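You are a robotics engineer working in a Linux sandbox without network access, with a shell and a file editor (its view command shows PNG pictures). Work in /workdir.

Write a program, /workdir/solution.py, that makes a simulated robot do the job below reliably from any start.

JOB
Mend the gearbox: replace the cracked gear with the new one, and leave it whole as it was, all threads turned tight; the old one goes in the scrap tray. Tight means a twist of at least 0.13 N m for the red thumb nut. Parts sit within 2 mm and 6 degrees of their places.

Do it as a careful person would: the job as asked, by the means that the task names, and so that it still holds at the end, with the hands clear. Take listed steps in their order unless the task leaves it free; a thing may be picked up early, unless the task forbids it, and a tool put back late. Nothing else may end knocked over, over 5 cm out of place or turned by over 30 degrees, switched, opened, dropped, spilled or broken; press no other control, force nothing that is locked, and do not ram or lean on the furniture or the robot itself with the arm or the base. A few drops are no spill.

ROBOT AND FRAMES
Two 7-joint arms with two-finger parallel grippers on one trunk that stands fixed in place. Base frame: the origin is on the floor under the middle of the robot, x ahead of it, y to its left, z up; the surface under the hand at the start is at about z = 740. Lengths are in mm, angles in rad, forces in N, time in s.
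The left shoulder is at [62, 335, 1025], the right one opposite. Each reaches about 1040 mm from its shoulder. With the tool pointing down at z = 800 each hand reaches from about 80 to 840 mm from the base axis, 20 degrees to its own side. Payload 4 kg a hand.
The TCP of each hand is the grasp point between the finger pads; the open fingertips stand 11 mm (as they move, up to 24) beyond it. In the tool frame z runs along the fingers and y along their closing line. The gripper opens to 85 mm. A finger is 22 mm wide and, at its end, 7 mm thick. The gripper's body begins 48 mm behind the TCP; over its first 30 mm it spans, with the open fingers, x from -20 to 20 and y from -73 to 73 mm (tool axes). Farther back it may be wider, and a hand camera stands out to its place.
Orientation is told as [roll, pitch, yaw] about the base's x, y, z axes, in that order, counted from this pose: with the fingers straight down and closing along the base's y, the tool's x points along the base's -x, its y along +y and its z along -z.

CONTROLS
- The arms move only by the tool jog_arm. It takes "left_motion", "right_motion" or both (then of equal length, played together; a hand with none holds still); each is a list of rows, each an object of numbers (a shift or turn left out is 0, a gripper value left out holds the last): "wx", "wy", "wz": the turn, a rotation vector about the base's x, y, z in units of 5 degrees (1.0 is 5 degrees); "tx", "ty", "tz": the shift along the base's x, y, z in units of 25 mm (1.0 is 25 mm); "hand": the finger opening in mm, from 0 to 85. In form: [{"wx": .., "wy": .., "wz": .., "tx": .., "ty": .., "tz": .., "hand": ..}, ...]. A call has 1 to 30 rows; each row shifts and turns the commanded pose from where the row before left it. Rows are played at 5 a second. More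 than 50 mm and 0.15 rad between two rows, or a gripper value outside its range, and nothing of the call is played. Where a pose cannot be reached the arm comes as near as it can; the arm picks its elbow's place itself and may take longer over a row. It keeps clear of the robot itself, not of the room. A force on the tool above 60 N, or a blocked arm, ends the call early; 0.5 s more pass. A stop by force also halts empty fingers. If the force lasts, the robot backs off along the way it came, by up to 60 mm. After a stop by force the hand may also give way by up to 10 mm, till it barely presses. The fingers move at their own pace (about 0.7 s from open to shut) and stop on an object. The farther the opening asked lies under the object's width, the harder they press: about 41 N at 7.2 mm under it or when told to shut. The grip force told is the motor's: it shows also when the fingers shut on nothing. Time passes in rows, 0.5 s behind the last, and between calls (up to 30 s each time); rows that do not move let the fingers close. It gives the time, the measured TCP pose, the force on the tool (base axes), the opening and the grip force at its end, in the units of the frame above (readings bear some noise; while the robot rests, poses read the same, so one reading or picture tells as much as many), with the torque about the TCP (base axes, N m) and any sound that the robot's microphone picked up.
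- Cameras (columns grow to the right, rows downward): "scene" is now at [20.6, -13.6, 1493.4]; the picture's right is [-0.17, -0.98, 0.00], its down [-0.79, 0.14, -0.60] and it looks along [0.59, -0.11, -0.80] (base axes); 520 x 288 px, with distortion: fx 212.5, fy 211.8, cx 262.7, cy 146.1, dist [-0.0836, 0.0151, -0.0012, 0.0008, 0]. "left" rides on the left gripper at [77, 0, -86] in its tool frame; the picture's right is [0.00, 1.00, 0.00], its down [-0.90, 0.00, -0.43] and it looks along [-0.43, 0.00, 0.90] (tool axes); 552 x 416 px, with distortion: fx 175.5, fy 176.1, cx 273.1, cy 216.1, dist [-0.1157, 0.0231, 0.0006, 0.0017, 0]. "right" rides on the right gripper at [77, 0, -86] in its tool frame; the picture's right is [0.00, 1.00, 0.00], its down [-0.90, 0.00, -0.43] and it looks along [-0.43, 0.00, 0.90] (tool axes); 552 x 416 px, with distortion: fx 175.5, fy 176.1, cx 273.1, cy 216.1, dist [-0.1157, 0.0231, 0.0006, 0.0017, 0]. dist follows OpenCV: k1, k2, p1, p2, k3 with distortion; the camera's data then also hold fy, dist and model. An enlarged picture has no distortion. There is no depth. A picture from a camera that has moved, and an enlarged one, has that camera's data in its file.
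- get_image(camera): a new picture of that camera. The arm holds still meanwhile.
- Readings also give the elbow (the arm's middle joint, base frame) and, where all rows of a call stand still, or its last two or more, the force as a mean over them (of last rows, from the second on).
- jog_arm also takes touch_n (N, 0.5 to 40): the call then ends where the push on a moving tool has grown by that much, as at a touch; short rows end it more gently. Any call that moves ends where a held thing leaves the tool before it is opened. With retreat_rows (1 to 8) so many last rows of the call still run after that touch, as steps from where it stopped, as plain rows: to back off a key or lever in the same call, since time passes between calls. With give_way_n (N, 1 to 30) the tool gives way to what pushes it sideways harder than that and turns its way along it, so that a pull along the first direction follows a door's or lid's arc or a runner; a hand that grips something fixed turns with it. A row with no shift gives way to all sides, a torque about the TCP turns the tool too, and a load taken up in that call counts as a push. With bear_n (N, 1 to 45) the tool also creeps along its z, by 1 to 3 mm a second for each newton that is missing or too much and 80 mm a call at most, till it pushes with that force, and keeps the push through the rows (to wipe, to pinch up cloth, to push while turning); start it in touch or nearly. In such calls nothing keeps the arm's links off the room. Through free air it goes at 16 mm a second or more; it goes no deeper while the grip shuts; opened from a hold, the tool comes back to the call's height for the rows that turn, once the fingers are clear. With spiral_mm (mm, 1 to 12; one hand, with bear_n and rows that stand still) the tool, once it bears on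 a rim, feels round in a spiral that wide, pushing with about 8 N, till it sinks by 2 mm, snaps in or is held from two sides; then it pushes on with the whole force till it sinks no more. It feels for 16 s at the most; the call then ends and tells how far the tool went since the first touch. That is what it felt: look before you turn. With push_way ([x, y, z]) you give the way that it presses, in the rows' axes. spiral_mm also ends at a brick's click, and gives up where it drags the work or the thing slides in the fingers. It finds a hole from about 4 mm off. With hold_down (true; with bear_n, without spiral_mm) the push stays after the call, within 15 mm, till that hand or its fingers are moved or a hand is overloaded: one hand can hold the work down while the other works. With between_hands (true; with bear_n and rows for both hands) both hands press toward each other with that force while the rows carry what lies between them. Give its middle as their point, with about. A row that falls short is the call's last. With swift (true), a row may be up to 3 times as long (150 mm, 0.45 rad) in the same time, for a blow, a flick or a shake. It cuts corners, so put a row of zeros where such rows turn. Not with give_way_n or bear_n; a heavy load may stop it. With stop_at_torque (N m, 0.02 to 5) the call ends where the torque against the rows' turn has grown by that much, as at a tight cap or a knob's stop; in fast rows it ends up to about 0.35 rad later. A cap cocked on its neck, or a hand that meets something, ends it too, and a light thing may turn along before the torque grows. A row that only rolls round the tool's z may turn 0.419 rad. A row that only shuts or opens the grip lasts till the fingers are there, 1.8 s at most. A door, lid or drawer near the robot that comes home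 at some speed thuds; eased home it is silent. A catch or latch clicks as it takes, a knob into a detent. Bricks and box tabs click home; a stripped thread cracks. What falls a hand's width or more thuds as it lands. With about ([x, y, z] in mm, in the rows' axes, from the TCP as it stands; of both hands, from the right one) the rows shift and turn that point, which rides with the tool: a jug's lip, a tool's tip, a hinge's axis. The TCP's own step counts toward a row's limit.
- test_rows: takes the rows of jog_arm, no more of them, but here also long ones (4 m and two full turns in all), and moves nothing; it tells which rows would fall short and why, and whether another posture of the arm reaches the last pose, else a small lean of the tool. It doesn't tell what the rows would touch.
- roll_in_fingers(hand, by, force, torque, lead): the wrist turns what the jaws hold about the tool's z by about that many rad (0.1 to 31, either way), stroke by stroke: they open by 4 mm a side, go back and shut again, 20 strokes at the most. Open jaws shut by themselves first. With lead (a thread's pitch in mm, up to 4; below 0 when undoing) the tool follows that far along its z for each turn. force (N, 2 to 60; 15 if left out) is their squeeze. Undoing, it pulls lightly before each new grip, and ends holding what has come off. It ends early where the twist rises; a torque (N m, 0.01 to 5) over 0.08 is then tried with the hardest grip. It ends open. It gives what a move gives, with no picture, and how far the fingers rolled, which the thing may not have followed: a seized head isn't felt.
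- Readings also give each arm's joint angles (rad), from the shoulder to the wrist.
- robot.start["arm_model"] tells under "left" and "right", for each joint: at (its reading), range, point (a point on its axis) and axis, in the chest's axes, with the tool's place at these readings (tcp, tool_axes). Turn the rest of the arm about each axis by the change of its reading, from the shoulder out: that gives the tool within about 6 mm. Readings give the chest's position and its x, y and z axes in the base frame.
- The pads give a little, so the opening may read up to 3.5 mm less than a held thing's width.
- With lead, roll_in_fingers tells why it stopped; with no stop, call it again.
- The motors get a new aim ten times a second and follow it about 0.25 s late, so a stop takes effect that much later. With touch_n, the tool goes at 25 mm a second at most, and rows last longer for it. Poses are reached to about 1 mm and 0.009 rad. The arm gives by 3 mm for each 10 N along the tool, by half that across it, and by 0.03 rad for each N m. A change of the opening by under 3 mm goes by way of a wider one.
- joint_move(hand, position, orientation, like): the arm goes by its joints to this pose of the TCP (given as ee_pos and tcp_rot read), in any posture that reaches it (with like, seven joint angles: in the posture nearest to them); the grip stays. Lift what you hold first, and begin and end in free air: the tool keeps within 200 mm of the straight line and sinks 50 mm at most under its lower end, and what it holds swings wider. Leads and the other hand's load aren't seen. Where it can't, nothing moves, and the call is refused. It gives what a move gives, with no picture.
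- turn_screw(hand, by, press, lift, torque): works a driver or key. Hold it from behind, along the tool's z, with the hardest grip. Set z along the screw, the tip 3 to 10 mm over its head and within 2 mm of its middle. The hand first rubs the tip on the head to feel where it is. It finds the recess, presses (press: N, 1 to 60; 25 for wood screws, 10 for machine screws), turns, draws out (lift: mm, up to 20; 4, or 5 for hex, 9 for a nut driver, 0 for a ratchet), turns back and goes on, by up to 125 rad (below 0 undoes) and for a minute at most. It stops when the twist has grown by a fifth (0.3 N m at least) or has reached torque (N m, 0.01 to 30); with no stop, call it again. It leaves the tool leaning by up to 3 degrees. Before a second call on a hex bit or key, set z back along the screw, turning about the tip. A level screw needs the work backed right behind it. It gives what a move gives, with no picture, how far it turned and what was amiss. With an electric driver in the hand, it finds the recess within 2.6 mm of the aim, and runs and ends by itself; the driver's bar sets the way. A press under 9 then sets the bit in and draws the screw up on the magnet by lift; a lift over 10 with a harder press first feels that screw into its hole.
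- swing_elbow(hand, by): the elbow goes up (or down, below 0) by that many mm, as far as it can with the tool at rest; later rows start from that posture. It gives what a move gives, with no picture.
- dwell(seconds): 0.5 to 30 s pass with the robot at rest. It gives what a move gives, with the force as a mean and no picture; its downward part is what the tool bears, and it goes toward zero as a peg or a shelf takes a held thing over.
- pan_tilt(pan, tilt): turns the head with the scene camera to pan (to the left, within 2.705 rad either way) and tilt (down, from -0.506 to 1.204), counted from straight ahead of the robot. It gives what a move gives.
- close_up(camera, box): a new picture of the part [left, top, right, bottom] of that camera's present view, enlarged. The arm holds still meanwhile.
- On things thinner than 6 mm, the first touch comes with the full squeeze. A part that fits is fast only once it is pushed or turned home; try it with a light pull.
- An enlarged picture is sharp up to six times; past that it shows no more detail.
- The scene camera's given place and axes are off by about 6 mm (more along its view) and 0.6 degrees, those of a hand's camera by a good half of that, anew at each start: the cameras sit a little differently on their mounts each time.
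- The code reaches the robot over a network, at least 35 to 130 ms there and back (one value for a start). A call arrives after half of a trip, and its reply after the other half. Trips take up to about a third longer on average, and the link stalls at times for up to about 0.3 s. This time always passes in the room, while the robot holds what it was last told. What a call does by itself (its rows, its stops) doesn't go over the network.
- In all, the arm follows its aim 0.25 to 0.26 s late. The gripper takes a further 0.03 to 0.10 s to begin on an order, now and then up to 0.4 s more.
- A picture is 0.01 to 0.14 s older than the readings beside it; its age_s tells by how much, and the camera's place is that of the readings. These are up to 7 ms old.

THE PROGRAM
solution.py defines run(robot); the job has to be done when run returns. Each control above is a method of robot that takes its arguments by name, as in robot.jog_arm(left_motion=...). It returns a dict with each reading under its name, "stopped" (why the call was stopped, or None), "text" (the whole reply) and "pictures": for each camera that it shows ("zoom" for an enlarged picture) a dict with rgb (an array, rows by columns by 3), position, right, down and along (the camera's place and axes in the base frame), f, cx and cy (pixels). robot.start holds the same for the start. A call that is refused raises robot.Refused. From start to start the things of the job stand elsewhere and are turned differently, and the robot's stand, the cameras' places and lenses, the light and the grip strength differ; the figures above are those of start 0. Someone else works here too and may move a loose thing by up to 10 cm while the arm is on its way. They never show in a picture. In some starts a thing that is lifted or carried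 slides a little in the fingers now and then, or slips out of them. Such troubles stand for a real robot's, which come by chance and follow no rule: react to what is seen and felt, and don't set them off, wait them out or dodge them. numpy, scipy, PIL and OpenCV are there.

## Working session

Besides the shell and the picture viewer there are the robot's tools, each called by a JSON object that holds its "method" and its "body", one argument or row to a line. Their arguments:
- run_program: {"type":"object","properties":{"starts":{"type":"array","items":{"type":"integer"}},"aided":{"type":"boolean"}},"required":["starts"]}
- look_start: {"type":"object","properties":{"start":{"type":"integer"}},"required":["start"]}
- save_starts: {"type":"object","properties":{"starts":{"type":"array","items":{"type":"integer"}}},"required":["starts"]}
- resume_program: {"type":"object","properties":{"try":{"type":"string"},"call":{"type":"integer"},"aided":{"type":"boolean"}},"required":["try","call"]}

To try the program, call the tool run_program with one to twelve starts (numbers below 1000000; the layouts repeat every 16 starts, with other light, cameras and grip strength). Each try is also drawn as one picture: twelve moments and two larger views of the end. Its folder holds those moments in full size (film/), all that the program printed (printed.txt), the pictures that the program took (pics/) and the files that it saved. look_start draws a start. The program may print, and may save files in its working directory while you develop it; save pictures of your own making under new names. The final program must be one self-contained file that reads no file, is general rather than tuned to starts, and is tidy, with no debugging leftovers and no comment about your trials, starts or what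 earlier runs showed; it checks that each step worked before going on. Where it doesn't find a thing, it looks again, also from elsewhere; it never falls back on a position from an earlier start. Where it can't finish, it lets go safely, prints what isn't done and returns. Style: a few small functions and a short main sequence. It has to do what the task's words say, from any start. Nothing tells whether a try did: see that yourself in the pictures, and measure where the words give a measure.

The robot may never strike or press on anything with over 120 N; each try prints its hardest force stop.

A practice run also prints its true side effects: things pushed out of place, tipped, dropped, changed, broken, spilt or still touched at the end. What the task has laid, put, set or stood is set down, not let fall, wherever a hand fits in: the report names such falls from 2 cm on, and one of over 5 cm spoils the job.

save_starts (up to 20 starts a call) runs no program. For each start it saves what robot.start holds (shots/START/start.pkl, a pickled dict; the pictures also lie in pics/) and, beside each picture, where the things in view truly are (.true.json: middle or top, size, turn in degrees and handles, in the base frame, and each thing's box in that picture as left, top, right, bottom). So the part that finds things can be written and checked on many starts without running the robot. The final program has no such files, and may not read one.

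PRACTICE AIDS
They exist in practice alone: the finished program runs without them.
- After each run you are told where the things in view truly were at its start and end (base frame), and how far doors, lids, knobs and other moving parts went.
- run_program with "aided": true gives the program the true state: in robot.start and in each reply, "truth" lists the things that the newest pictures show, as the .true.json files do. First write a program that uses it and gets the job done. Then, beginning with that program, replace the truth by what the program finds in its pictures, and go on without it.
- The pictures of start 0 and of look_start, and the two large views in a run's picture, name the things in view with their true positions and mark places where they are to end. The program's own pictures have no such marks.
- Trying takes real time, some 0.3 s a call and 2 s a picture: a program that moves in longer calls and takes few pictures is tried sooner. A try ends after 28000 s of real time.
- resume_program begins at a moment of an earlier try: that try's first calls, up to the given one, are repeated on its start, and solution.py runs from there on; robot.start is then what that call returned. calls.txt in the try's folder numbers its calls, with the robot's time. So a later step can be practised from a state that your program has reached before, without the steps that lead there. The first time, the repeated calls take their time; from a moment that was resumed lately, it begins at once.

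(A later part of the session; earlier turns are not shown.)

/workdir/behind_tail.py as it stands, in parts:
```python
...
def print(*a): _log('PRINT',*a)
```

{"method": "run_program", "body": {
  "starts": [96,108,109,110,111,112,113,114,115,116,117,118]
}}

```text
start 96: the program ran to its end; ended at 946 s after 423 calls; force stops 0; side effects: none; picture: runs/055_start96/film.png
truly, at the start (base frame, mm): white gear middle [584.0, -26.0, 799.0], turned -90.0 degrees; new gear middle [476.0, -207.0, 749.0], turned 113.0 degrees; green gear middle [584.0, -102.0, 808.0], turned -90.0 degrees; bridge bar middle [584.0, -60.0, 826.0], turned -90.0 degrees; red thumb nut middle [584.0, 42.0, 836.0], turned -90.0 degrees; red thumb nut middle [584.0, -162.0, 836.0], turned -90.0 degrees; cracked gear middle [584.0, -64.0, 794.0], turned -90.0 degrees; scrap tray top [609.0, -295.0, 744.0], turned -94.0 degrees; scrap tray middle [609.0, -295.0, 754.0], turned -94.0 degrees; motor pinion middle [584.0, 12.0, 781.0], turned to 0.0 degrees (shut 0.0, open 360.0)
truly, at the end (base frame, mm): white gear middle [584.0, -26.0, 799.0], turned -90.0 degrees; new gear middle [584.0, -64.0, 794.0], turned 105.0 degrees; green gear middle [584.0, -103.0, 808.0], turned -85.0 degrees; bridge bar middle [585.0, -59.0, 826.0], turned -90.0 degrees; red thumb nut middle [584.0, 42.0, 836.0], turned -54.0 degrees; red thumb nut middle [584.0, -162.0, 836.0], turned -47.0 degrees; cracked gear middle [610.0, -295.0, 753.0], turned -89.0 degrees; scrap tray top [609.0, -295.0, 744.0], turned -94.0 degrees; motor pinion middle [584.0, 12.0, 781.0], turned to 0.0 degrees (shut 0.0, open 360.0); black lead middle [441.0, 412.0, 743.0]; black plug middle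 [550.0, 457.0, 745.0], turned -90.0 degrees; blue lead middle [442.0, 572.0, 743.0]; black plug middle [550.0, 367.0, 745.0], turned -90.0 degrees; blue plug middle [550.0, 527.0, 745.0], turned -90.0 degrees; scrap tray middle [609.0, -295.0, 754.0], turned -94.0 degrees
truly, parts that move: motor pinion turns from 0 (shut) to 360 (open) degrees: 0 at the start, 0 to 0 on the way, 0 at the end
The gearbox is mended and the cracked gear lies in the scrap tray.

start 108: the program ran to its end; ended at 989 s after 442 calls; force stops 0; side effects: none; picture: runs/055_start108/film.png
truly, at the start (base frame, mm): white gear middle [584.0, -26.0, 799.0], turned -90.0 degrees; new gear middle [491.0, -319.0, 749.0], turned -99.0 degrees; green gear middle [584.0, -102.0, 808.0], turned -90.0 degrees; bridge bar middle [584.0, -60.0, 826.0], turned -90.0 degrees; red thumb nut middle [584.0, 42.0, 836.0], turned -90.0 degrees; red thumb nut middle [584.0, -162.0, 836.0], turned -90.0 degrees; cracked gear middle [584.0, -64.0, 794.0], turned -90.0 degrees; scrap tray top [442.0, -113.0, 744.0], turned 30.0 degrees; scrap tray middle [442.0, -113.0, 754.0], turned 30.0 degrees; motor pinion middle [584.0, 12.0, 781.0], turned to 0.0 degrees (shut 0.0, open 360.0); black plug middle [550.0, 367.0, 745.0], turned -90.0 degrees; black lead middle [441.0, 412.0, 743.0]
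truly, at the end (base frame, mm): white gear middle [584.0, -26.0, 799.0], turned -88.0 degrees; new gear middle [584.0, -64.0, 794.0], turned -90.0 degrees; green gear middle [584.0, -102.0, 808.0], turned -90.0 degrees; bridge bar middle [584.0, -59.0, 826.0], turned -90.0 degrees; red thumb nut middle [584.0, 42.0, 836.0], turned -43.0 degrees; red thumb nut middle [584.0, -162.0, 836.0], turned -47.0 degrees; cracked gear middle [443.0, -114.0, 753.0], turned -90.0 degrees; scrap tray top [442.0, -113.0, 744.0], turned 30.0 degrees; scrap tray middle [442.0, -113.0, 754.0], turned 30.0 degrees; motor pinion middle [584.0, 12.0, 781.0], turned to -0.9 degrees (shut 0.0, open 360.0); black lead middle [441.0, 412.0, 743.0]; blue lead middle [442.0, 572.0, 743.0]; black plug middle [550.0, 457.0, 745.0], turned -90.0 degrees; black plug middle [550.0, 367.0, 745.0], turned -90.0 degrees; blue plug middle [550.0, 527.0, 745.0], turned -90.0 degrees
truly, parts that move: motor pinion turns from 0 (shut) to 360 (open) degrees: 0 at the start, -0.9 to 0 on the way, -0.9 at the end
The gearbox is mended and the cracked gear lies in the scrap tray.

start 109: the program ran to its end; ended at 978 s after 427 calls; force stops 0; side effects: none; picture: runs/055_start109/film.png
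truly, at the start (base frame, mm): white gear middle [484.0, -26.0, 799.0], turned -90.0 degrees; new gear middle [324.0, -199.0, 749.0], turned 99.0 degrees; green gear middle [484.0, -102.0, 808.0], turned -90.0 degrees; bridge bar middle [484.0, -60.0, 826.0], turned -90.0 degrees; red thumb nut middle [484.0, 42.0, 836.0], turned -90.0 degrees; red thumb nut middle [484.0, -162.0, 836.0], turned -90.0 degrees; cracked gear middle [484.0, -64.0, 794.0], turned -90.0 degrees; scrap tray top [509.0, -295.0, 744.0], turned -94.0 degrees; scrap tray middle [509.0, -295.0, 754.0], turned -94.0 degrees; motor pinion middle [484.0, 12.0, 781.0], turned to 0.0 degrees (shut 0.0, open 360.0); gearbox leaflet middle [745.0, -84.0, 873.0], turned -74.0 degrees
truly, at the end (base frame, mm): white gear middle [484.0, -26.0, 799.0], turned -90.0 degrees; new gear middle [484.0, -64.0, 794.0], turned 105.0 degrees; green gear middle [484.0, -102.0, 808.0], turned -85.0 degrees; bridge bar middle [485.0, -59.0, 826.0], turned -90.0 degrees; red thumb nut middle [484.0, 42.0, 836.0], turned -47.0 degrees; red thumb nut middle [484.0, -162.0, 836.0], turned -61.0 degrees; cracked gear middle [511.0, -295.0, 753.0], turned -91.0 degrees; scrap tray top [509.0, -295.0, 744.0], turned -94.0 degrees; motor pinion middle [484.0, 12.0, 781.0], turned to 0.0 degrees (shut 0.0, open 360.0); black lead middle [341.0, 412.0, 743.0]; black plug middle [450.0, 457.0, 745.0], turned -90.0 degrees; black plug middle [450.0, 367.0, 745.0], turned -90.0 degrees; gearbox leaflet middle [745.0, -84.0, 873.0], turned -74.0 degrees; scrap tray middle [509.0, -295.0, 754.0], turned -94.0 degrees; blue plug middle [450.0, 527.0, 745.0], turned -90.0 degrees; motor stand middle [599.0, 447.0, 806.0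], turned -90.0 degrees
truly, parts that move: motor pinion turns from 0 (shut) to 360 (open) degrees: 0 at the start, 0 to 0 on the way, 0 at the end
The gearbox is mended and the cracked gear lies in the scrap tray.

start 110: the program ran to its end; ended at 1011 s after 457 calls; force stops 0; side effects: none; picture: runs/055_start110/film.png
truly, at the start (base frame, mm): white gear middle [434.0, -26.0, 799.0], turned -90.0 degrees; new gear middle [313.0, -371.0, 749.0], turned -142.0 degrees; green gear middle [434.0, -102.0, 808.0], turned -90.0 degrees; bridge bar middle [434.0, -60.0, 826.0], turned -90.0 degrees; red thumb nut middle [434.0, 42.0, 836.0], turned -90.0 degrees; red thumb nut middle [434.0, -162.0, 836.0], turned -90.0 degrees; cracked gear middle [434.0, -64.0, 794.0], turned -90.0 degrees; scrap tray top [336.0, -154.0, 744.0], turned -99.0 degrees; motor pinion middle [434.0, 12.0, 781.0], turned to 0.0 degrees (shut 0.0, open 360.0); scrap tray middle [336.0, -154.0, 754.0], turned -99.0 degrees; gearbox leaflet middle [710.0, -76.0, 873.0], turned -76.0 degrees
truly, at the end (base frame, mm): white gear middle [434.0, -26.0, 799.0], turned -86.0 degrees; new gear middle [434.0, -64.0, 794.0], turned -135.0 degrees; green gear middle [434.0, -102.0, 808.0], turned -84.0 degrees; bridge bar middle [434.0, -59.0, 826.0], turned -90.0 degrees; red thumb nut middle [434.0, 42.0, 836.0], turned -47.0 degrees; red thumb nut middle [434.0, -162.0, 836.0], turned -64.0 degrees; cracked gear middle [336.0, -154.0, 753.0], turned -90.0 degrees; scrap tray top [336.0, -154.0, 744.0], turned -99.0 degrees; motor pinion middle [434.0, 12.0, 781.0], turned to -4.4 degrees (shut 0.0, open 360.0); scrap tray middle [336.0, -154.0,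 754.0], turned -99.0 degrees; gearbox leaflet middle [710.0, -76.0, 873.0], turned -76.0 degrees; black plug middle [400.0, 457.0, 745.0], turned -90.0 degrees; motor stand middle [549.0, 447.0, 806.0], turned -90.0 degrees; black plug middle [400.0, 367.0, 745.0], turned -90.0 degrees; black lead middle [291.0, 412.0, 743.0]; blue plug middle [400.0, 527.0, 745.0], turned -90.0 degrees
truly, parts that move: motor pinion turns from 0 (shut) to 360 (open) degrees: 0 at the start, -4.4 to 0 on the way, -4.4 at the end
The gearbox is mended and the cracked gear lies in the scrap tray.

start 111: the program ran to its end; ended at 958 s after 430 calls; force stops 0; side effects: none; picture: runs/055_start111/film.png
truly, at the start (base frame, mm): white gear middle [484.0, -26.0, 799.0], turned -90.0 degrees; new gear middle [323.0, -130.0, 749.0], turned 141.0 degrees; green gear middle [484.0, -102.0, 808.0], turned -90.0 degrees; bridge bar middle [484.0, -60.0, 826.0], turned -90.0 degrees; red thumb nut middle [484.0, 42.0, 836.0], turned -90.0 degrees; red thumb nut middle [484.0, -162.0, 836.0], turned -90.0 degrees; cracked gear middle [484.0, -64.0, 794.0], turned -90.0 degrees; scrap tray top [509.0, -295.0, 744.0], turned -94.0 degrees; motor pinion middle [484.0, 12.0, 781.0], turned to 0.0 degrees (shut 0.0, open 360.0); scrap tray middle [509.0, -295.0, 754.0], turned -94.0 degrees; gearbox leaflet middle [694.0, 21.0, 873.0], turned -106.0 degrees; black plug middle [450.0, 367.0, 745.0], turned -90.0 degrees
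truly, at the end (base frame, mm): white gear middle [484.0, -26.0, 799.0], turned -90.0 degrees; new gear middle [484.0, -64.0, 794.0], turned 146.0 degrees; green gear middle [484.0, -102.0, 808.0], turned -87.0 degrees; bridge bar middle [484.0, -60.0, 826.0], turned -90.0 degrees; red thumb nut middle [484.0, 42.0, 836.0], turned -51.0 degrees; red thumb nut middle [484.0, -162.0, 836.0], turned -49.0 degrees; cracked gear middle [509.0, -295.0, 753.0], turned -90.0 degrees; scrap tray top [509.0, -295.0, 744.0], turned -94.0 degrees; motor pinion middle [484.0, 12.0, 781.0], turned to 0.0 degrees (shut 0.0, open 360.0); gearbox leaflet middle [694.0, 21.0, 873.0], turned -106.0 degrees; black lead middle [341.0, 412.0, 743.0]; black plug middle [450.0, 457.0, 745.0], turned -90.0 degrees; black plug middle [450.0, 367.0, 745.0], turned -90.0 degrees; scrap tray middle [509.0, -295.0, 754.0], turned -94.0 degrees; blue plug middle [450.0, 527.0, 745.0], turned -90.0 degrees; motor stand middle [599.0, 447.0, 806.0], turned -90.0 degrees
truly, parts that move: motor pinion turns from 0 (shut) to 360 (open) degrees: 0 at the start, 0 to 0 on the way, 0 at the end
The gearbox is mended and the cracked gear lies in the scrap tray.

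start 112: the program ran to its end; ended at 993 s after 454 calls; force stops 0; side effects: none; picture: runs/055_start112/film.png
truly, at the start (base frame, mm): white gear middle [584.0, -26.0, 799.0], turned -90.0 degrees; new gear middle [476.0, -207.0, 749.0], turned 113.0 degrees; green gear middle [584.0, -103.0, 808.0], turned -90.0 degrees; bridge bar middle [584.0, -60.0, 826.0], turned -90.0 degrees; red thumb nut middle [584.0, 42.0, 836.0], turned -90.0 degrees; red thumb nut middle [584.0, -162.0, 836.0], turned -90.0 degrees; cracked gear middle [584.0, -64.0, 794.0], turned -90.0 degrees; scrap tray top [609.0, -295.0, 744.0], turned -94.0 degrees; motor pinion middle [584.0, 12.0, 781.0], turned to 0.0 degrees (shut 0.0, open 360.0); black plug middle [550.0, 367.0, 745.0], turned -90.0 degrees; scrap tray middle [609.0, -295.0, 754.0], turned -94.0 degrees; black lead middle [442.0, 412.0, 743.0]; black plug middle [550.0, 457.0, 745.0], turned -90.0 degrees; motor stand middle [699.0, 447.0, 806.0], turned -90.0 degrees; gearbox leaflet middle [869.0, -71.0, 873.0], turned -78.0 degrees
truly, at the end (base frame, mm): white gear middle [584.0, -26.0, 800.0], turned -96.0 degrees; new gear middle [584.0, -64.0, 794.0], turned 109.0 degrees; green gear middle [584.0, -102.0, 808.0], turned -85.0 degrees; bridge bar middle [584.0, -59.0, 826.0], turned -90.0 degrees; red thumb nut middle [584.0, 42.0, 836.0], turned -47.0 degrees; red thumb nut middle [584.0, -162.0, 836.0], turned -55.0 degrees; cracked gear middle [609.0, -296.0, 753.0], turned -90.0 degrees; scrap tray top [609.0, -295.0, 744.0], turned -94.0 degrees; motor pinion middle [584.0, 12.0, 781.0], turned to 9.1 degrees (shut 0.0, open 360.0); black lead middle [442.0, 412.0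, 743.0]; blue lead middle [442.0, 572.0, 743.0]; black plug middle [550.0, 457.0, 745.0], turned -90.0 degrees; black plug middle [550.0, 367.0, 745.0], turned -90.0 degrees; blue plug middle [550.0, 527.0, 745.0], turned -90.0 degrees; scrap tray middle [609.0, -295.0, 754.0], turned -94.0 degrees
truly, parts that move: motor pinion turns from 0 (shut) to 360 (open) degrees: 0 at the start, 0 to 9.1 on the way, 9.1 at the end
the bar slipped out of the fingers
The gearbox is mended and the cracked gear lies in the scrap tray.

start 113: the program ran to its end; ended at 1013 s after 434 calls; force stops 0; side effects: none; picture: runs/055_start113/film.png
truly, at the start (base frame, mm): white gear middle [484.0, -76.0, 799.0], turned -90.0 degrees; new gear middle [351.0, -194.0, 749.0], turned 71.0 degrees; green gear middle [484.0, -152.0, 808.0], turned -90.0 degrees; bridge bar middle [484.0, -110.0, 826.0], turned -90.0 degrees; red thumb nut middle [484.0, -8.0, 836.0], turned -90.0 degrees; red thumb nut middle [484.0, -212.0, 836.0], turned -90.0 degrees; cracked gear middle [484.0, -114.0, 794.0], turned -90.0 degrees; scrap tray top [433.0, -376.0, 744.0], turned -65.0 degrees; motor pinion middle [484.0, -38.0, 781.0], turned to 0.0 degrees (shut 0.0, open 360.0); scrap tray middle [433.0, -376.0, 754.0], turned -65.0 degrees; gearbox leaflet middle [724.0, -53.0, 873.0], turned -70.0 degrees; black plug middle [450.0, 317.0, 745.0], turned -90.0 degrees
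truly, at the end (base frame, mm): white gear middle [484.0, -76.0, 800.0], turned -87.0 degrees; new gear middle [484.0, -114.0, 794.0], turned 73.0 degrees; green gear middle [484.0, -152.0, 808.0], turned -94.0 degrees; bridge bar middle [484.0, -109.0, 826.0], turned -90.0 degrees; red thumb nut middle [484.0, -8.0, 836.0], turned -142.0 degrees; red thumb nut middle [484.0, -212.0, 836.0], turned -53.0 degrees; cracked gear middle [434.0, -377.0, 753.0], turned -90.0 degrees; scrap tray top [433.0, -376.0, 744.0], turned -65.0 degrees; motor pinion middle [484.0, -38.0, 781.0], turned to -1.6 degrees (shut 0.0, open 360.0); gearbox leaflet middle [724.0, -53.0, 873.0], turned -70.0 degrees; black plug middle [450.0, 407.0, 745.0], turned -90.0 degrees; black lead middle [341.0, 362.0, 743.0]; blue plug middle [450.0, 477.0, 745.0], turned -90.0 degrees; blue lead middle [342.0, 522.0, 743.0]; black plug middle [450.0, 317.0, 745.0], turned -90.0 degrees; motor stand middle [599.0, 397.0, 806.0], turned -90.0 degrees
truly, parts that move: motor pinion turns from 0 (shut) to 360 (open) degrees: 0 at the start, -1.6 to 0 on the way, -1.6 at the end
The gearbox is mended and the cracked gear lies in the scrap tray.

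start 114: the program ran to its end; ended at 978 s after 447 calls; force stops 0; side effects: none; picture: runs/055_start114/film.png
truly, at the start (base frame, mm): white gear middle [484.0, -26.0, 799.0], turned -90.0 degrees; new gear middle [363.0, -300.0, 749.0], turned 60.0 degrees; green gear middle [484.0, -102.0, 808.0], turned -90.0 degrees; bridge bar middle [484.0, -60.0, 826.0], turned -90.0 degrees; red thumb nut middle [484.0, 42.0, 836.0], turned -90.0 degrees; red thumb nut middle [484.0, -162.0, 836.0], turned -90.0 degrees; cracked gear middle [484.0, -64.0, 794.0], turned -90.0 degrees; scrap tray top [509.0, -295.0, 744.0], turned -94.0 degrees; gearbox leaflet middle [638.0, 68.0, 873.0], turned -89.0 degrees; motor pinion middle [484.0, 12.0, 781.0], turned to 0.0 degrees (shut 0.0, open 360.0); scrap tray middle [509.0, -295.0, 754.0], turned -94.0 degrees
truly, at the end (base frame, mm): white gear middle [484.0, -26.0, 800.0], turned -89.0 degrees; new gear middle [484.0, -64.0, 794.0], turned 62.0 degrees; green gear middle [484.0, -103.0, 808.0], turned -78.0 degrees; bridge bar middle [484.0, -60.0, 826.0], turned -90.0 degrees; red thumb nut middle [484.0, 42.0, 836.0], turned -49.0 degrees; red thumb nut middle [484.0, -162.0, 836.0], turned -59.0 degrees; cracked gear middle [509.0, -296.0, 753.0], turned -89.0 degrees; scrap tray top [509.0, -295.0, 744.0], turned -94.0 degrees; motor pinion middle [484.0, 12.0, 781.0], turned to 0.0 degrees (shut 0.0, open 360.0); gearbox leaflet middle [638.0, 68.0, 873.0], turned -89.0 degrees; black lead middle [341.0, 412.0, 743.0]; black plug middle [450.0, 457.0, 745.0], turned -90.0 degrees; black plug middle [450.0, 367.0, 745.0], turned -90.0 degrees; blue plug middle [450.0, 527.0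, 745.0], turned -90.0 degrees; scrap tray middle [509.0, -295.0, 754.0], turned -94.0 degrees; motor stand middle [599.0, 447.0, 806.0], turned -90.0 degrees
truly, parts that move: motor pinion turns from 0 (shut) to 360 (open) degrees: 0 at the start, 0 to 0 on the way, 0 at the end
The gearbox is mended and the cracked gear lies in the scrap tray.

start 115: the program ran to its end; ended at 1014 s after 457 calls; force stops 0; side effects: none; picture: runs/055_start115/film.png
truly, at the start (base frame, mm): white gear middle [484.0, -26.0, 799.0], turned -90.0 degrees; new gear middle [408.0, -56.0, 749.0], turned -11.0 degrees; green gear middle [484.0, -102.0, 808.0], turned -90.0 degrees; bridge bar middle [484.0, -60.0, 826.0], turned -90.0 degrees; red thumb nut middle [484.0, 42.0, 836.0], turned -90.0 degrees; red thumb nut middle [484.0, -162.0, 836.0], turned -90.0 degrees; cracked gear middle [484.0, -64.0, 794.0], turned -90.0 degrees; scrap tray top [323.0, -337.0, 744.0], turned -56.0 degrees; motor pinion middle [484.0, 12.0, 781.0], turned to 0.0 degrees (shut 0.0, open 360.0); scrap tray middle [323.0, -337.0, 754.0], turned -56.0 degrees; black plug middle [450.0, 367.0, 745.0], turned -90.0 degrees
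truly, at the end (base frame, mm): white gear middle [484.0, -26.0, 799.0], turned -86.0 degrees; new gear middle [484.0, -64.0, 794.0], turned -25.0 degrees; green gear middle [484.0, -103.0, 808.0], turned -91.0 degrees; bridge bar middle [483.0, -60.0, 826.0], turned -90.0 degrees; red thumb nut middle [484.0, 42.0, 836.0], turned -1.0 degrees; red thumb nut middle [484.0, -162.0, 836.0], turned -51.0 degrees; cracked gear middle [322.0, -338.0, 753.0], turned -90.0 degrees; scrap tray top [323.0, -337.0, 744.0], turned -56.0 degrees; motor pinion middle [484.0, 12.0, 781.0], turned to -5.6 degrees (shut 0.0, open 360.0); black lead middle [341.0, 412.0, 743.0]; black plug middle [450.0, 457.0, 745.0], turned -90.0 degrees; black plug middle [450.0, 367.0, 745.0], turned -90.0 degrees; blue plug middle [450.0, 527.0, 745.0], turned -90.0 degrees; motor stand middle [599.0, 447.0, 806.0], turned -90.0 degrees; blue lead middle [342.0, 572.0, 743.0]; gearbox leaflet middle [765.0, -172.0, 873.0], turned -87.0 degrees
truly, parts that move: motor pinion turns from 0 (shut) to 360 (open) degrees: 0 at the start, -5.6 to 0 on the way, -5.6 at the end
the thumb nut slipped out of the fingers
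the fingers missed the thumb nut
The gearbox is mended and the cracked gear lies in the scrap tray.

start 116: the program ran to its end; ended at 1131 s after 549 calls; force stops 0; side effects: none; picture: runs/055_start116/film.png
truly, at the start (base frame, mm): white gear middle [484.0, -76.0, 799.0], turned -90.0 degrees; new gear middle [286.0, -353.0, 749.0], turned -80.0 degrees; green gear middle [484.0, -152.0, 808.0], turned -90.0 degrees; bridge bar middle [484.0, -110.0, 826.0], turned -90.0 degrees; red thumb nut middle [484.0, -8.0, 836.0], turned -90.0 degrees; red thumb nut middle [484.0, -212.0, 836.0], turned -90.0 degrees; cracked gear middle [484.0, -114.0, 794.0], turned -90.0 degrees; scrap tray top [359.0, -188.0, 744.0], turned -53.0 degrees; motor pinion middle [484.0, -38.0, 781.0], turned to 0.0 degrees (shut 0.0, open 360.0); gearbox leaflet middle [665.0, -182.0, 873.0], turned -88.0 degrees; black plug middle [450.0, 317.0, 745.0], turned -90.0 degrees; scrap tray middle [359.0, -188.0, 754.0], turned -53.0 degrees
truly, at the end (base frame, mm): white gear middle [484.0, -76.0, 799.0], turned -89.0 degrees; new gear middle [484.0, -114.0, 794.0], turned -34.0 degrees; green gear middle [484.0, -152.0, 808.0], turned -91.0 degrees; bridge bar middle [484.0, -110.0, 826.0], turned -90.0 degrees; red thumb nut middle [484.0, -8.0, 836.0], turned -46.0 degrees; red thumb nut middle [484.0, -212.0, 836.0], turned -79.0 degrees; cracked gear middle [361.0, -188.0, 753.0], turned -90.0 degrees; scrap tray top [359.0, -188.0, 744.0], turned -53.0 degrees; motor pinion middle [484.0, -38.0, 781.0], turned to 0.0 degrees (shut 0.0, open 360.0); scrap tray middle [359.0, -188.0, 754.0], turned -53.0 degrees; gearbox leaflet middle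 [665.0, -182.0, 873.0], turned -88.0 degrees; black plug middle [450.0, 407.0, 745.0], turned -90.0 degrees; black lead middle [341.0, 362.0, 743.0]; blue plug middle [450.0, 477.0, 745.0], turned -90.0 degrees; blue lead middle [342.0, 522.0, 743.0]; black plug middle [450.0, 317.0, 745.0], turned -90.0 degrees
truly, parts that move: motor pinion turns from 0 (shut) to 360 (open) degrees: 0 at the start, 0 to 0 on the way, 0 at the end
the thumb nut slipped out of the fingers
the fingers missed the thumb nut
the fingers missed the thumb nut
the thumb nut slipped out of the fingers
the fingers missed the thumb nut
the new gear needs a fresh grip
The gearbox is mended and the cracked gear lies in the scrap tray.

start 117: the program ran to its end; ended at 965 s after 421 calls; force stops 0; side effects: none; picture: runs/055_start117/film.png
truly, at the start (base frame, mm): white gear middle [584.0, -26.0, 799.0], turned -90.0 degrees; new gear middle [460.0, -314.0, 749.0], turned 75.0 degrees; green gear middle [584.0, -102.0, 808.0], turned -90.0 degrees; bridge bar middle [584.0, -60.0, 826.0], turned -90.0 degrees; red thumb nut middle [584.0, 42.0, 836.0], turned -90.0 degrees; red thumb nut middle [584.0, -162.0, 836.0], turned -90.0 degrees; cracked gear middle [584.0, -64.0, 794.0], turned -90.0 degrees; scrap tray top [584.0, -267.0, 744.0], turned -165.0 degrees; motor pinion middle [584.0, 12.0, 781.0], turned to 0.0 degrees (shut 0.0, open 360.0); scrap tray middle [584.0, -267.0, 754.0], turned -165.0 degrees; black plug middle [550.0, 367.0, 745.0], turned -90.0 degrees; black lead middle [441.0, 412.0, 743.0]
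truly, at the end (base frame, mm): white gear middle [584.0, -26.0, 799.0], turned -89.0 degrees; new gear middle [584.0, -64.0, 794.0], turned 76.0 degrees; green gear middle [584.0, -102.0, 808.0], turned -85.0 degrees; bridge bar middle [585.0, -60.0, 826.0], turned -90.0 degrees; red thumb nut middle [584.0, 42.0, 836.0], turned -49.0 degrees; red thumb nut middle [584.0, -162.0, 836.0], turned -49.0 degrees; cracked gear middle [584.0, -266.0, 753.0], turned -90.0 degrees; scrap tray top [584.0, -267.0, 744.0], turned -165.0 degrees; motor pinion middle [584.0, 12.0, 781.0], turned to 0.0 degrees (shut 0.0, open 360.0); black lead middle [441.0, 412.0, 743.0]; scrap tray middle [584.0, -267.0, 754.0], turned -165.0 degrees; black plug middle [550.0, 457.0, 745.0], turned -90.0 degrees; blue lead middle [442.0, 572.0, 743.0]; black plug middle [550.0, 367.0, 745.0], turned -90.0 degrees; blue plug middle [550.0, 527.0, 745.0], turned -90.0 degrees
truly, parts that move: motor pinion turns from 0 (shut) to 360 (open) degrees: 0 at the start, 0 to 0 on the way, 0 at the end
The gearbox is mended and the cracked gear lies in the scrap tray.

start 118: the program ran to its end; ended at 1027 s after 440 calls; force stops 0; side effects: none; picture: runs/055_start118/film.png
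truly, at the start (base frame, mm): white gear middle [534.0, -26.0, 799.0], turned -90.0 degrees; new gear middle [506.0, -279.0, 749.0], turned 77.0 degrees; green gear middle [534.0, -103.0, 808.0], turned -90.0 degrees; bridge bar middle [534.0, -60.0, 826.0], turned -90.0 degrees; red thumb nut middle [534.0, 42.0, 836.0], turned -90.0 degrees; red thumb nut middle [534.0, -162.0, 836.0], turned -90.0 degrees; cracked gear middle [534.0, -64.0, 794.0], turned -90.0 degrees; scrap tray top [385.0, -234.0, 744.0], turned -7.0 degrees; scrap tray middle [385.0, -234.0, 754.0], turned -7.0 degrees; motor pinion middle [534.0, 12.0, 781.0], turned to 0.0 degrees (shut 0.0, open 360.0); black plug middle [500.0, 367.0, 745.0], turned -90.0 degrees
truly, at the end (base frame, mm): white gear middle [534.0, -26.0, 799.0], turned -90.0 degrees; new gear middle [534.0, -64.0, 794.0], turned 78.0 degrees; green gear middle [534.0, -102.0, 808.0], turned -85.0 degrees; bridge bar middle [534.0, -59.0, 826.0], turned -90.0 degrees; red thumb nut middle [534.0, 42.0, 836.0], turned -54.0 degrees; red thumb nut middle [534.0, -162.0, 836.0], turned -67.0 degrees; cracked gear middle [384.0, -234.0, 753.0], turned -90.0 degrees; scrap tray top [385.0, -234.0, 744.0], turned -7.0 degrees; motor pinion middle [534.0, 12.0, 781.0], turned to 0.0 degrees (shut 0.0, open 360.0); scrap tray middle [385.0, -234.0, 754.0], turned -7.0 degrees; black lead middle [392.0, 412.0, 743.0]; black plug middle [500.0, 457.0, 745.0], turned -90.0 degrees; black plug middle [500.0, 367.0, 745.0], turned -90.0 degrees; blue lead middle [392.0, 572.0, 743.0]; blue plug middle [500.0, 527.0, 745.0], turned -90.0 degrees; motor stand middle [649.0, 447.0, 806.0], turned -90.0 degrees
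truly, parts that move: motor pinion turns from 0 (shut) to 360 (open) degrees: 0 at the start, 0 to 0 on the way, 0 at the end
The gearbox is mended and the cracked gear lies in the scrap tray.
```

```bash
cd /workdir; sed -n '/def start_thread/,/# Steps/p' solution.py; for s in 113 115; do echo == $s; tail -22 runs/055_start$s/calls.txt | cut -c1-260; done; ls runs/055_start112/film
```

```text
    def start_thread(self, nut):
        """Turns the held nut on the tip of its stud till the thread has caught."""
        hand, tcp = self.hand, tcp_for(nut, self.seat(nut), self.yaw)
        self.carry(nut, tcp, LOW_YAW + STROKE)
        for _ in range(3):
            hand.settle(tcp + 16 * UP, LOW_YAW + STROKE)
            if hand.lower(tcp, step=3) > 9:
                break
            hand.play(spin(-STROKE), bear_n=5)
            gap = hand.position[2] - tcp[2]
            if hand.tug([]):
                hand.load = None
                return
            if gap < 1.5:
                nut.inverted = True
                raise Mishap('the thumb nut is upside down')
        raise Mishap('the thumb nut does not catch its thread')

    def screw_on(self, nut):
        """Runs the nut down in strokes, then rolls it till it has stood the full twist twice in a row."""
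        hand, turned, stands = self.hand, STROKE, 0
        self.start_thread(nut)
        for _ in range(22):
            if turned < THREAD:
                rows = self.regrip(nut, LOW_YAW + STROKE, THREAD + 3 - turned)
                hand.play(rows + spin(-STROKE) + [{}], stop_at_torque=TIGHT)
                turned += (LOW_YAW + STROKE - hand.yaw) * hand.holds(nut)
        if turned < THREAD:
            raise Mishap('the thumb nut does not run down its thread')
        for _ in range(16):
            hand.play(self.regrip(nut, 2.0, 0))
            if not hand.holds(nut):
                break
            hand.reading = hand.robot.roll_in_fingers(hand='right', by=2.0, lead=1.0, force=30, torque=TIGHT)
            stands = stands + 1 if 'rose to the torque asked for' in hand.reading['text'] else 0
            if stands == 3 or stands == 2 and hand.reading['fingers rolled'] < 0.3:
                return
        raise Mishap('the thumb nut does not get tight')

    # Steps
== 113
413 917.5 s jog_arm
414 921.3 s jog_arm
415 925.8 s jog_arm
416 928.9 s jog_arm
417 932.6 s jog_arm
418 936.9 s jog_arm
419 940.6 s jog_arm
420 942.8 s jog_arm
421 944.2 s jog_arm
422 958.6 s roll_in_fingers
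423 960.2 s jog_arm
424 961.6 s jog_arm
425 976.3 s roll_in_fingers
426 977.9 s jog_arm
427 979.3 s jog_arm
428 993.5 s roll_in_fingers
429 995.0 s jog_arm
430 996.3 s jog_arm
431 1007.5 s roll_in_fingers
432 1008.9 s jog_arm
433 1010.3 s jog_arm
434 1012.5 s jog_arm
== 115
436 926.8 s jog_arm
437 930.5 s jog_arm
438 933.6 s jog_arm
439 937.1 s jog_arm
440 940.7 s jog_arm
441 944.4 s jog_arm
442 947.5 s jog_arm
443 951.0 s jog_arm
444 954.5 s jog_arm
445 957.9 s jog_arm
446 960.3 s jog_arm
447 961.5 s jog_arm
448 975.8 s roll_in_fingers
449 977.6 s jog_arm
450 979.0 s jog_arm
451 995.4 s roll_in_fingers
452 996.4 s jog_arm
453 997.9 s jog_arm
454 1008.9 s roll_in_fingers
455 1010.3 s jog_arm
456 1011.7 s jog_arm
457 1014.3 s jog_arm
00_0s.png
01_36s.png
02_76s.png
03_125s.png
04_177s.png
05_247s.png
06_312s.png
07_434s.png
08_596s.png
09_737s.png
10_867s.png
11_993s.png
```

View /workdir/runs/055_start112/film.png

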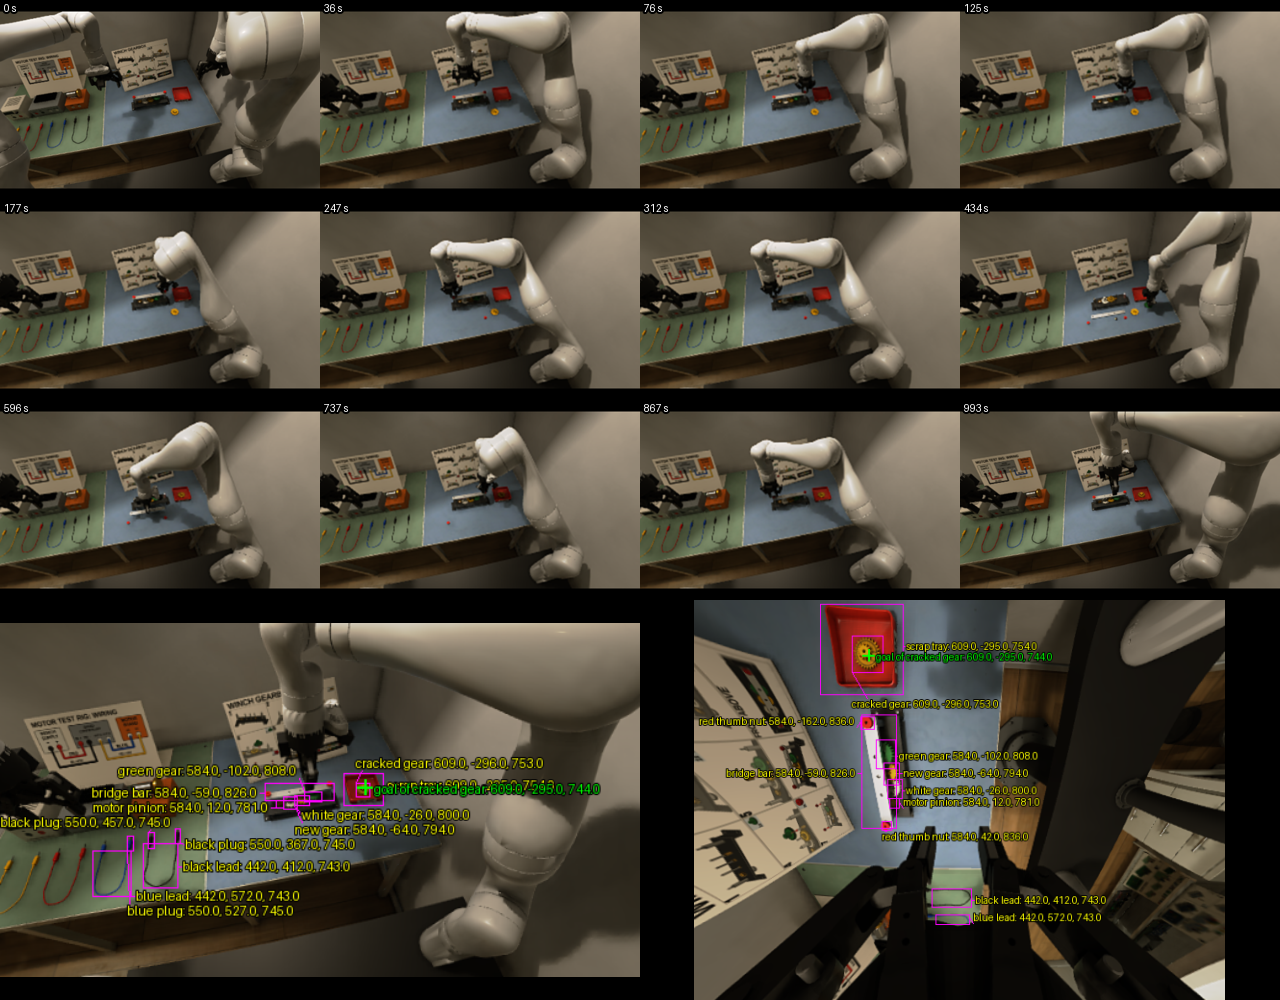

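View /workdir/runs/055_start116/film.png

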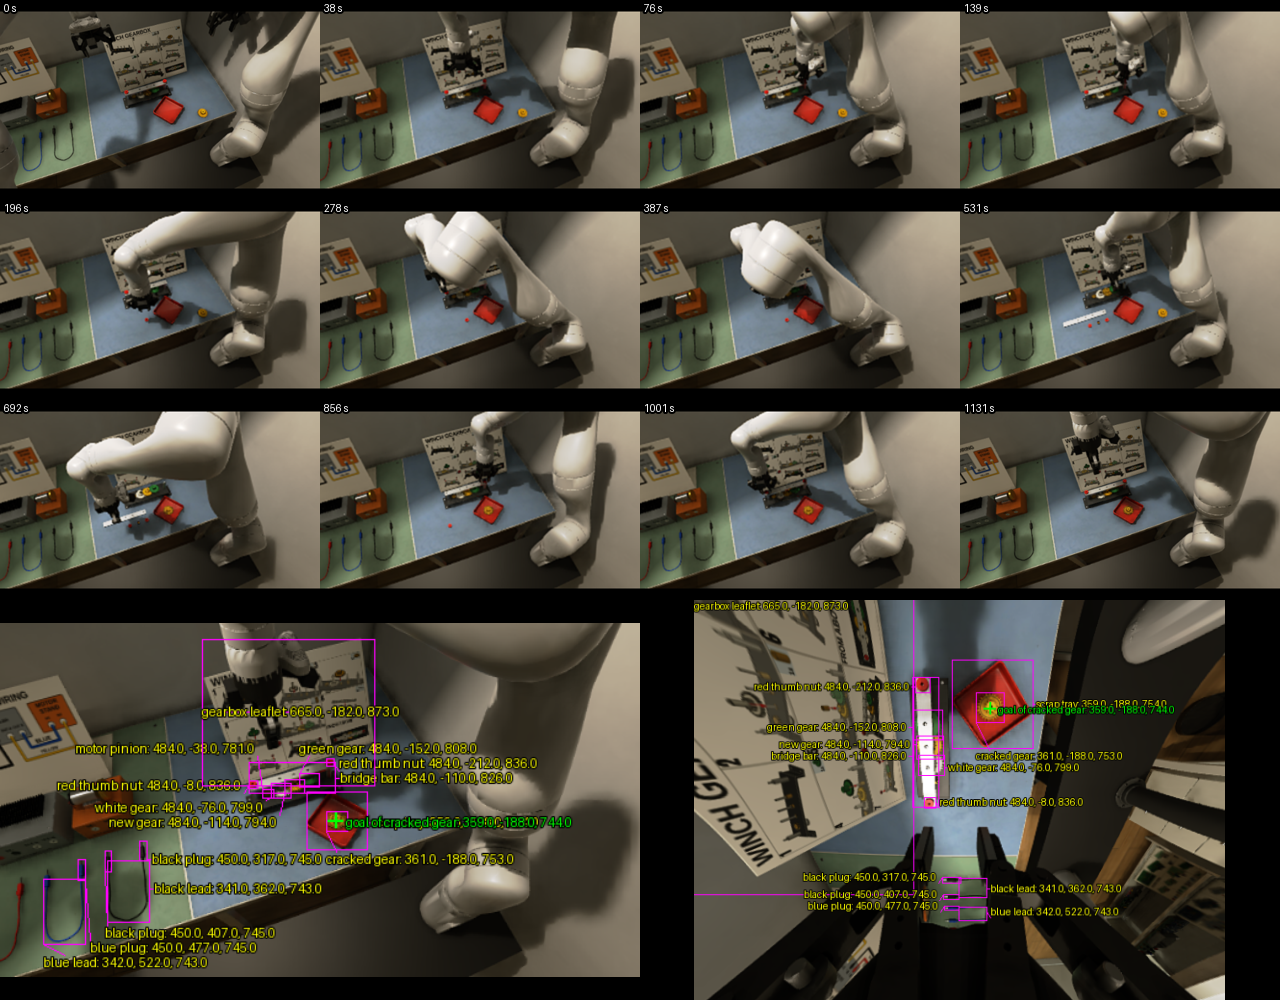

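```bash
cd /workdir; cp main_v13.py solution.py; cat >> solution.py <<'E'


def run(robot):
    r = robot.jog_arm(right_motion=[{'hand': 0.0}, {}, {}, {}, {}, {}])
    print('shut', r['right_ee_pos'], r['right_grip_width'], r['right_moment'])
    out = []
    for k in range(30):
        r = robot.jog_arm(right_motion=[{'wz': 0.1 if k < 16 else 0.6}, {}, {}])
        out.append((round(float(r['right_tcp_rot'][2]), 3), float(r['right_moment'][2])))
    print(out)
E
```

```text
(no output)
```

{"method": "resume_program", "body": {
  "try": "055_start115",
  "call": 455
}}

```text
start 115: the program ran to its end; ended at 1050 s after 31 calls; force stops 0; side effects: drive nut0 is still touched; picture: runs/056_start115/film.png
truly, at the start (base frame, mm): white gear middle [484.0, -26.0, 799.0], turned -90.0 degrees; new gear middle [408.0, -56.0, 749.0], turned -11.0 degrees; green gear middle [484.0, -102.0, 808.0], turned -90.0 degrees; bridge bar middle [484.0, -60.0, 826.0], turned -90.0 degrees; red thumb nut middle [484.0, 42.0, 836.0], turned -90.0 degrees; red thumb nut middle [484.0, -162.0, 836.0], turned -90.0 degrees; cracked gear middle [484.0, -64.0, 794.0], turned -90.0 degrees; scrap tray top [323.0, -337.0, 744.0], turned -56.0 degrees; motor pinion middle [484.0, 12.0, 781.0], turned to 0.0 degrees (shut 0.0, open 360.0); scrap tray middle [323.0, -337.0, 754.0], turned -56.0 degrees; black plug middle [450.0, 367.0, 745.0], turned -90.0 degrees
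truly, at the end (base frame, mm): white gear middle [484.0, -26.0, 799.0], turned -86.0 degrees; new gear middle [484.0, -64.0, 794.0], turned -25.0 degrees; green gear middle [484.0, -103.0, 808.0], turned -91.0 degrees; brass sleeve middle [484.0, -64.0, 812.0], turned -90.0 degrees; bridge bar middle [483.0, -60.0, 826.0], turned -90.0 degrees; red thumb nut middle [484.0, 42.0, 836.0], turned 47.0 degrees; red thumb nut middle [484.0, -162.0, 836.0], turned -50.0 degrees; cracked gear middle [322.0, -338.0, 753.0], turned -90.0 degrees; scrap tray top [323.0, -337.0, 744.0], turned -56.0 degrees; motor pinion middle [484.0, 12.0, 781.0], turned to -5.6 degrees (shut 0.0, open 360.0); black plug middle [450.0, 367.0, 745.0], turned -90.0 degrees; gearbox leaflet middle [765.0, -172.0, 873.0], turned -87.0 degrees; black lead middle [341.0, 412.0, 743.0]; black plug middle [450.0, 457.0, 745.0], turned -90.0 degrees; blue plug middle [450.0, 527.0, 745.0], turned -90.0 degrees; motor stand middle [599.0, 447.0, 806.0], turned -90.0 degrees
truly, parts that move: motor pinion turns from 0 (shut) to 360 (open) degrees: 0 at the start, -5.6 to 0 on the way, -5.6 at the end
shut [484.0, 41.8, 855.9] 18.0 [-0.13, 0.14, 0.04]
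[(1.949, -0.08), (1.958, -0.11), (1.967, -0.19), (1.974, -0.14), (1.984, -0.23), (1.993, -0.09), (2.0, -0.09), (2.009, -0.11), (2.024, -0.09), (2.03, -0.11), (2.037, -0.11), (2.044, -0.02), (2.055, -0.13), (2.063, -0.14), (2.072, -0.15), (2.08, -0.15), (2.136, -0.02), (2.184, -0.12), (2.24, -0.09), (2.293, -0.02), (2.344, -0.07), (2.397, -0.05), (2.454, -0.01), (2.503, 0.04), (2.555, -0.01), (2.606, -0.01), (2.66, 0.03), (2.711, 0.02), (2.767, 0.0), (2.817, -0.02)]
```

```bash
cd /workdir; cp main_v13.py solution.py; cmp solution.py runs/055_start118/solution.py && echo "solution.py is the tested version"; grep -nE "open\(|pickle|truth|\.save|imwrite" solution.py
```

```text
solution.py is the tested version
```

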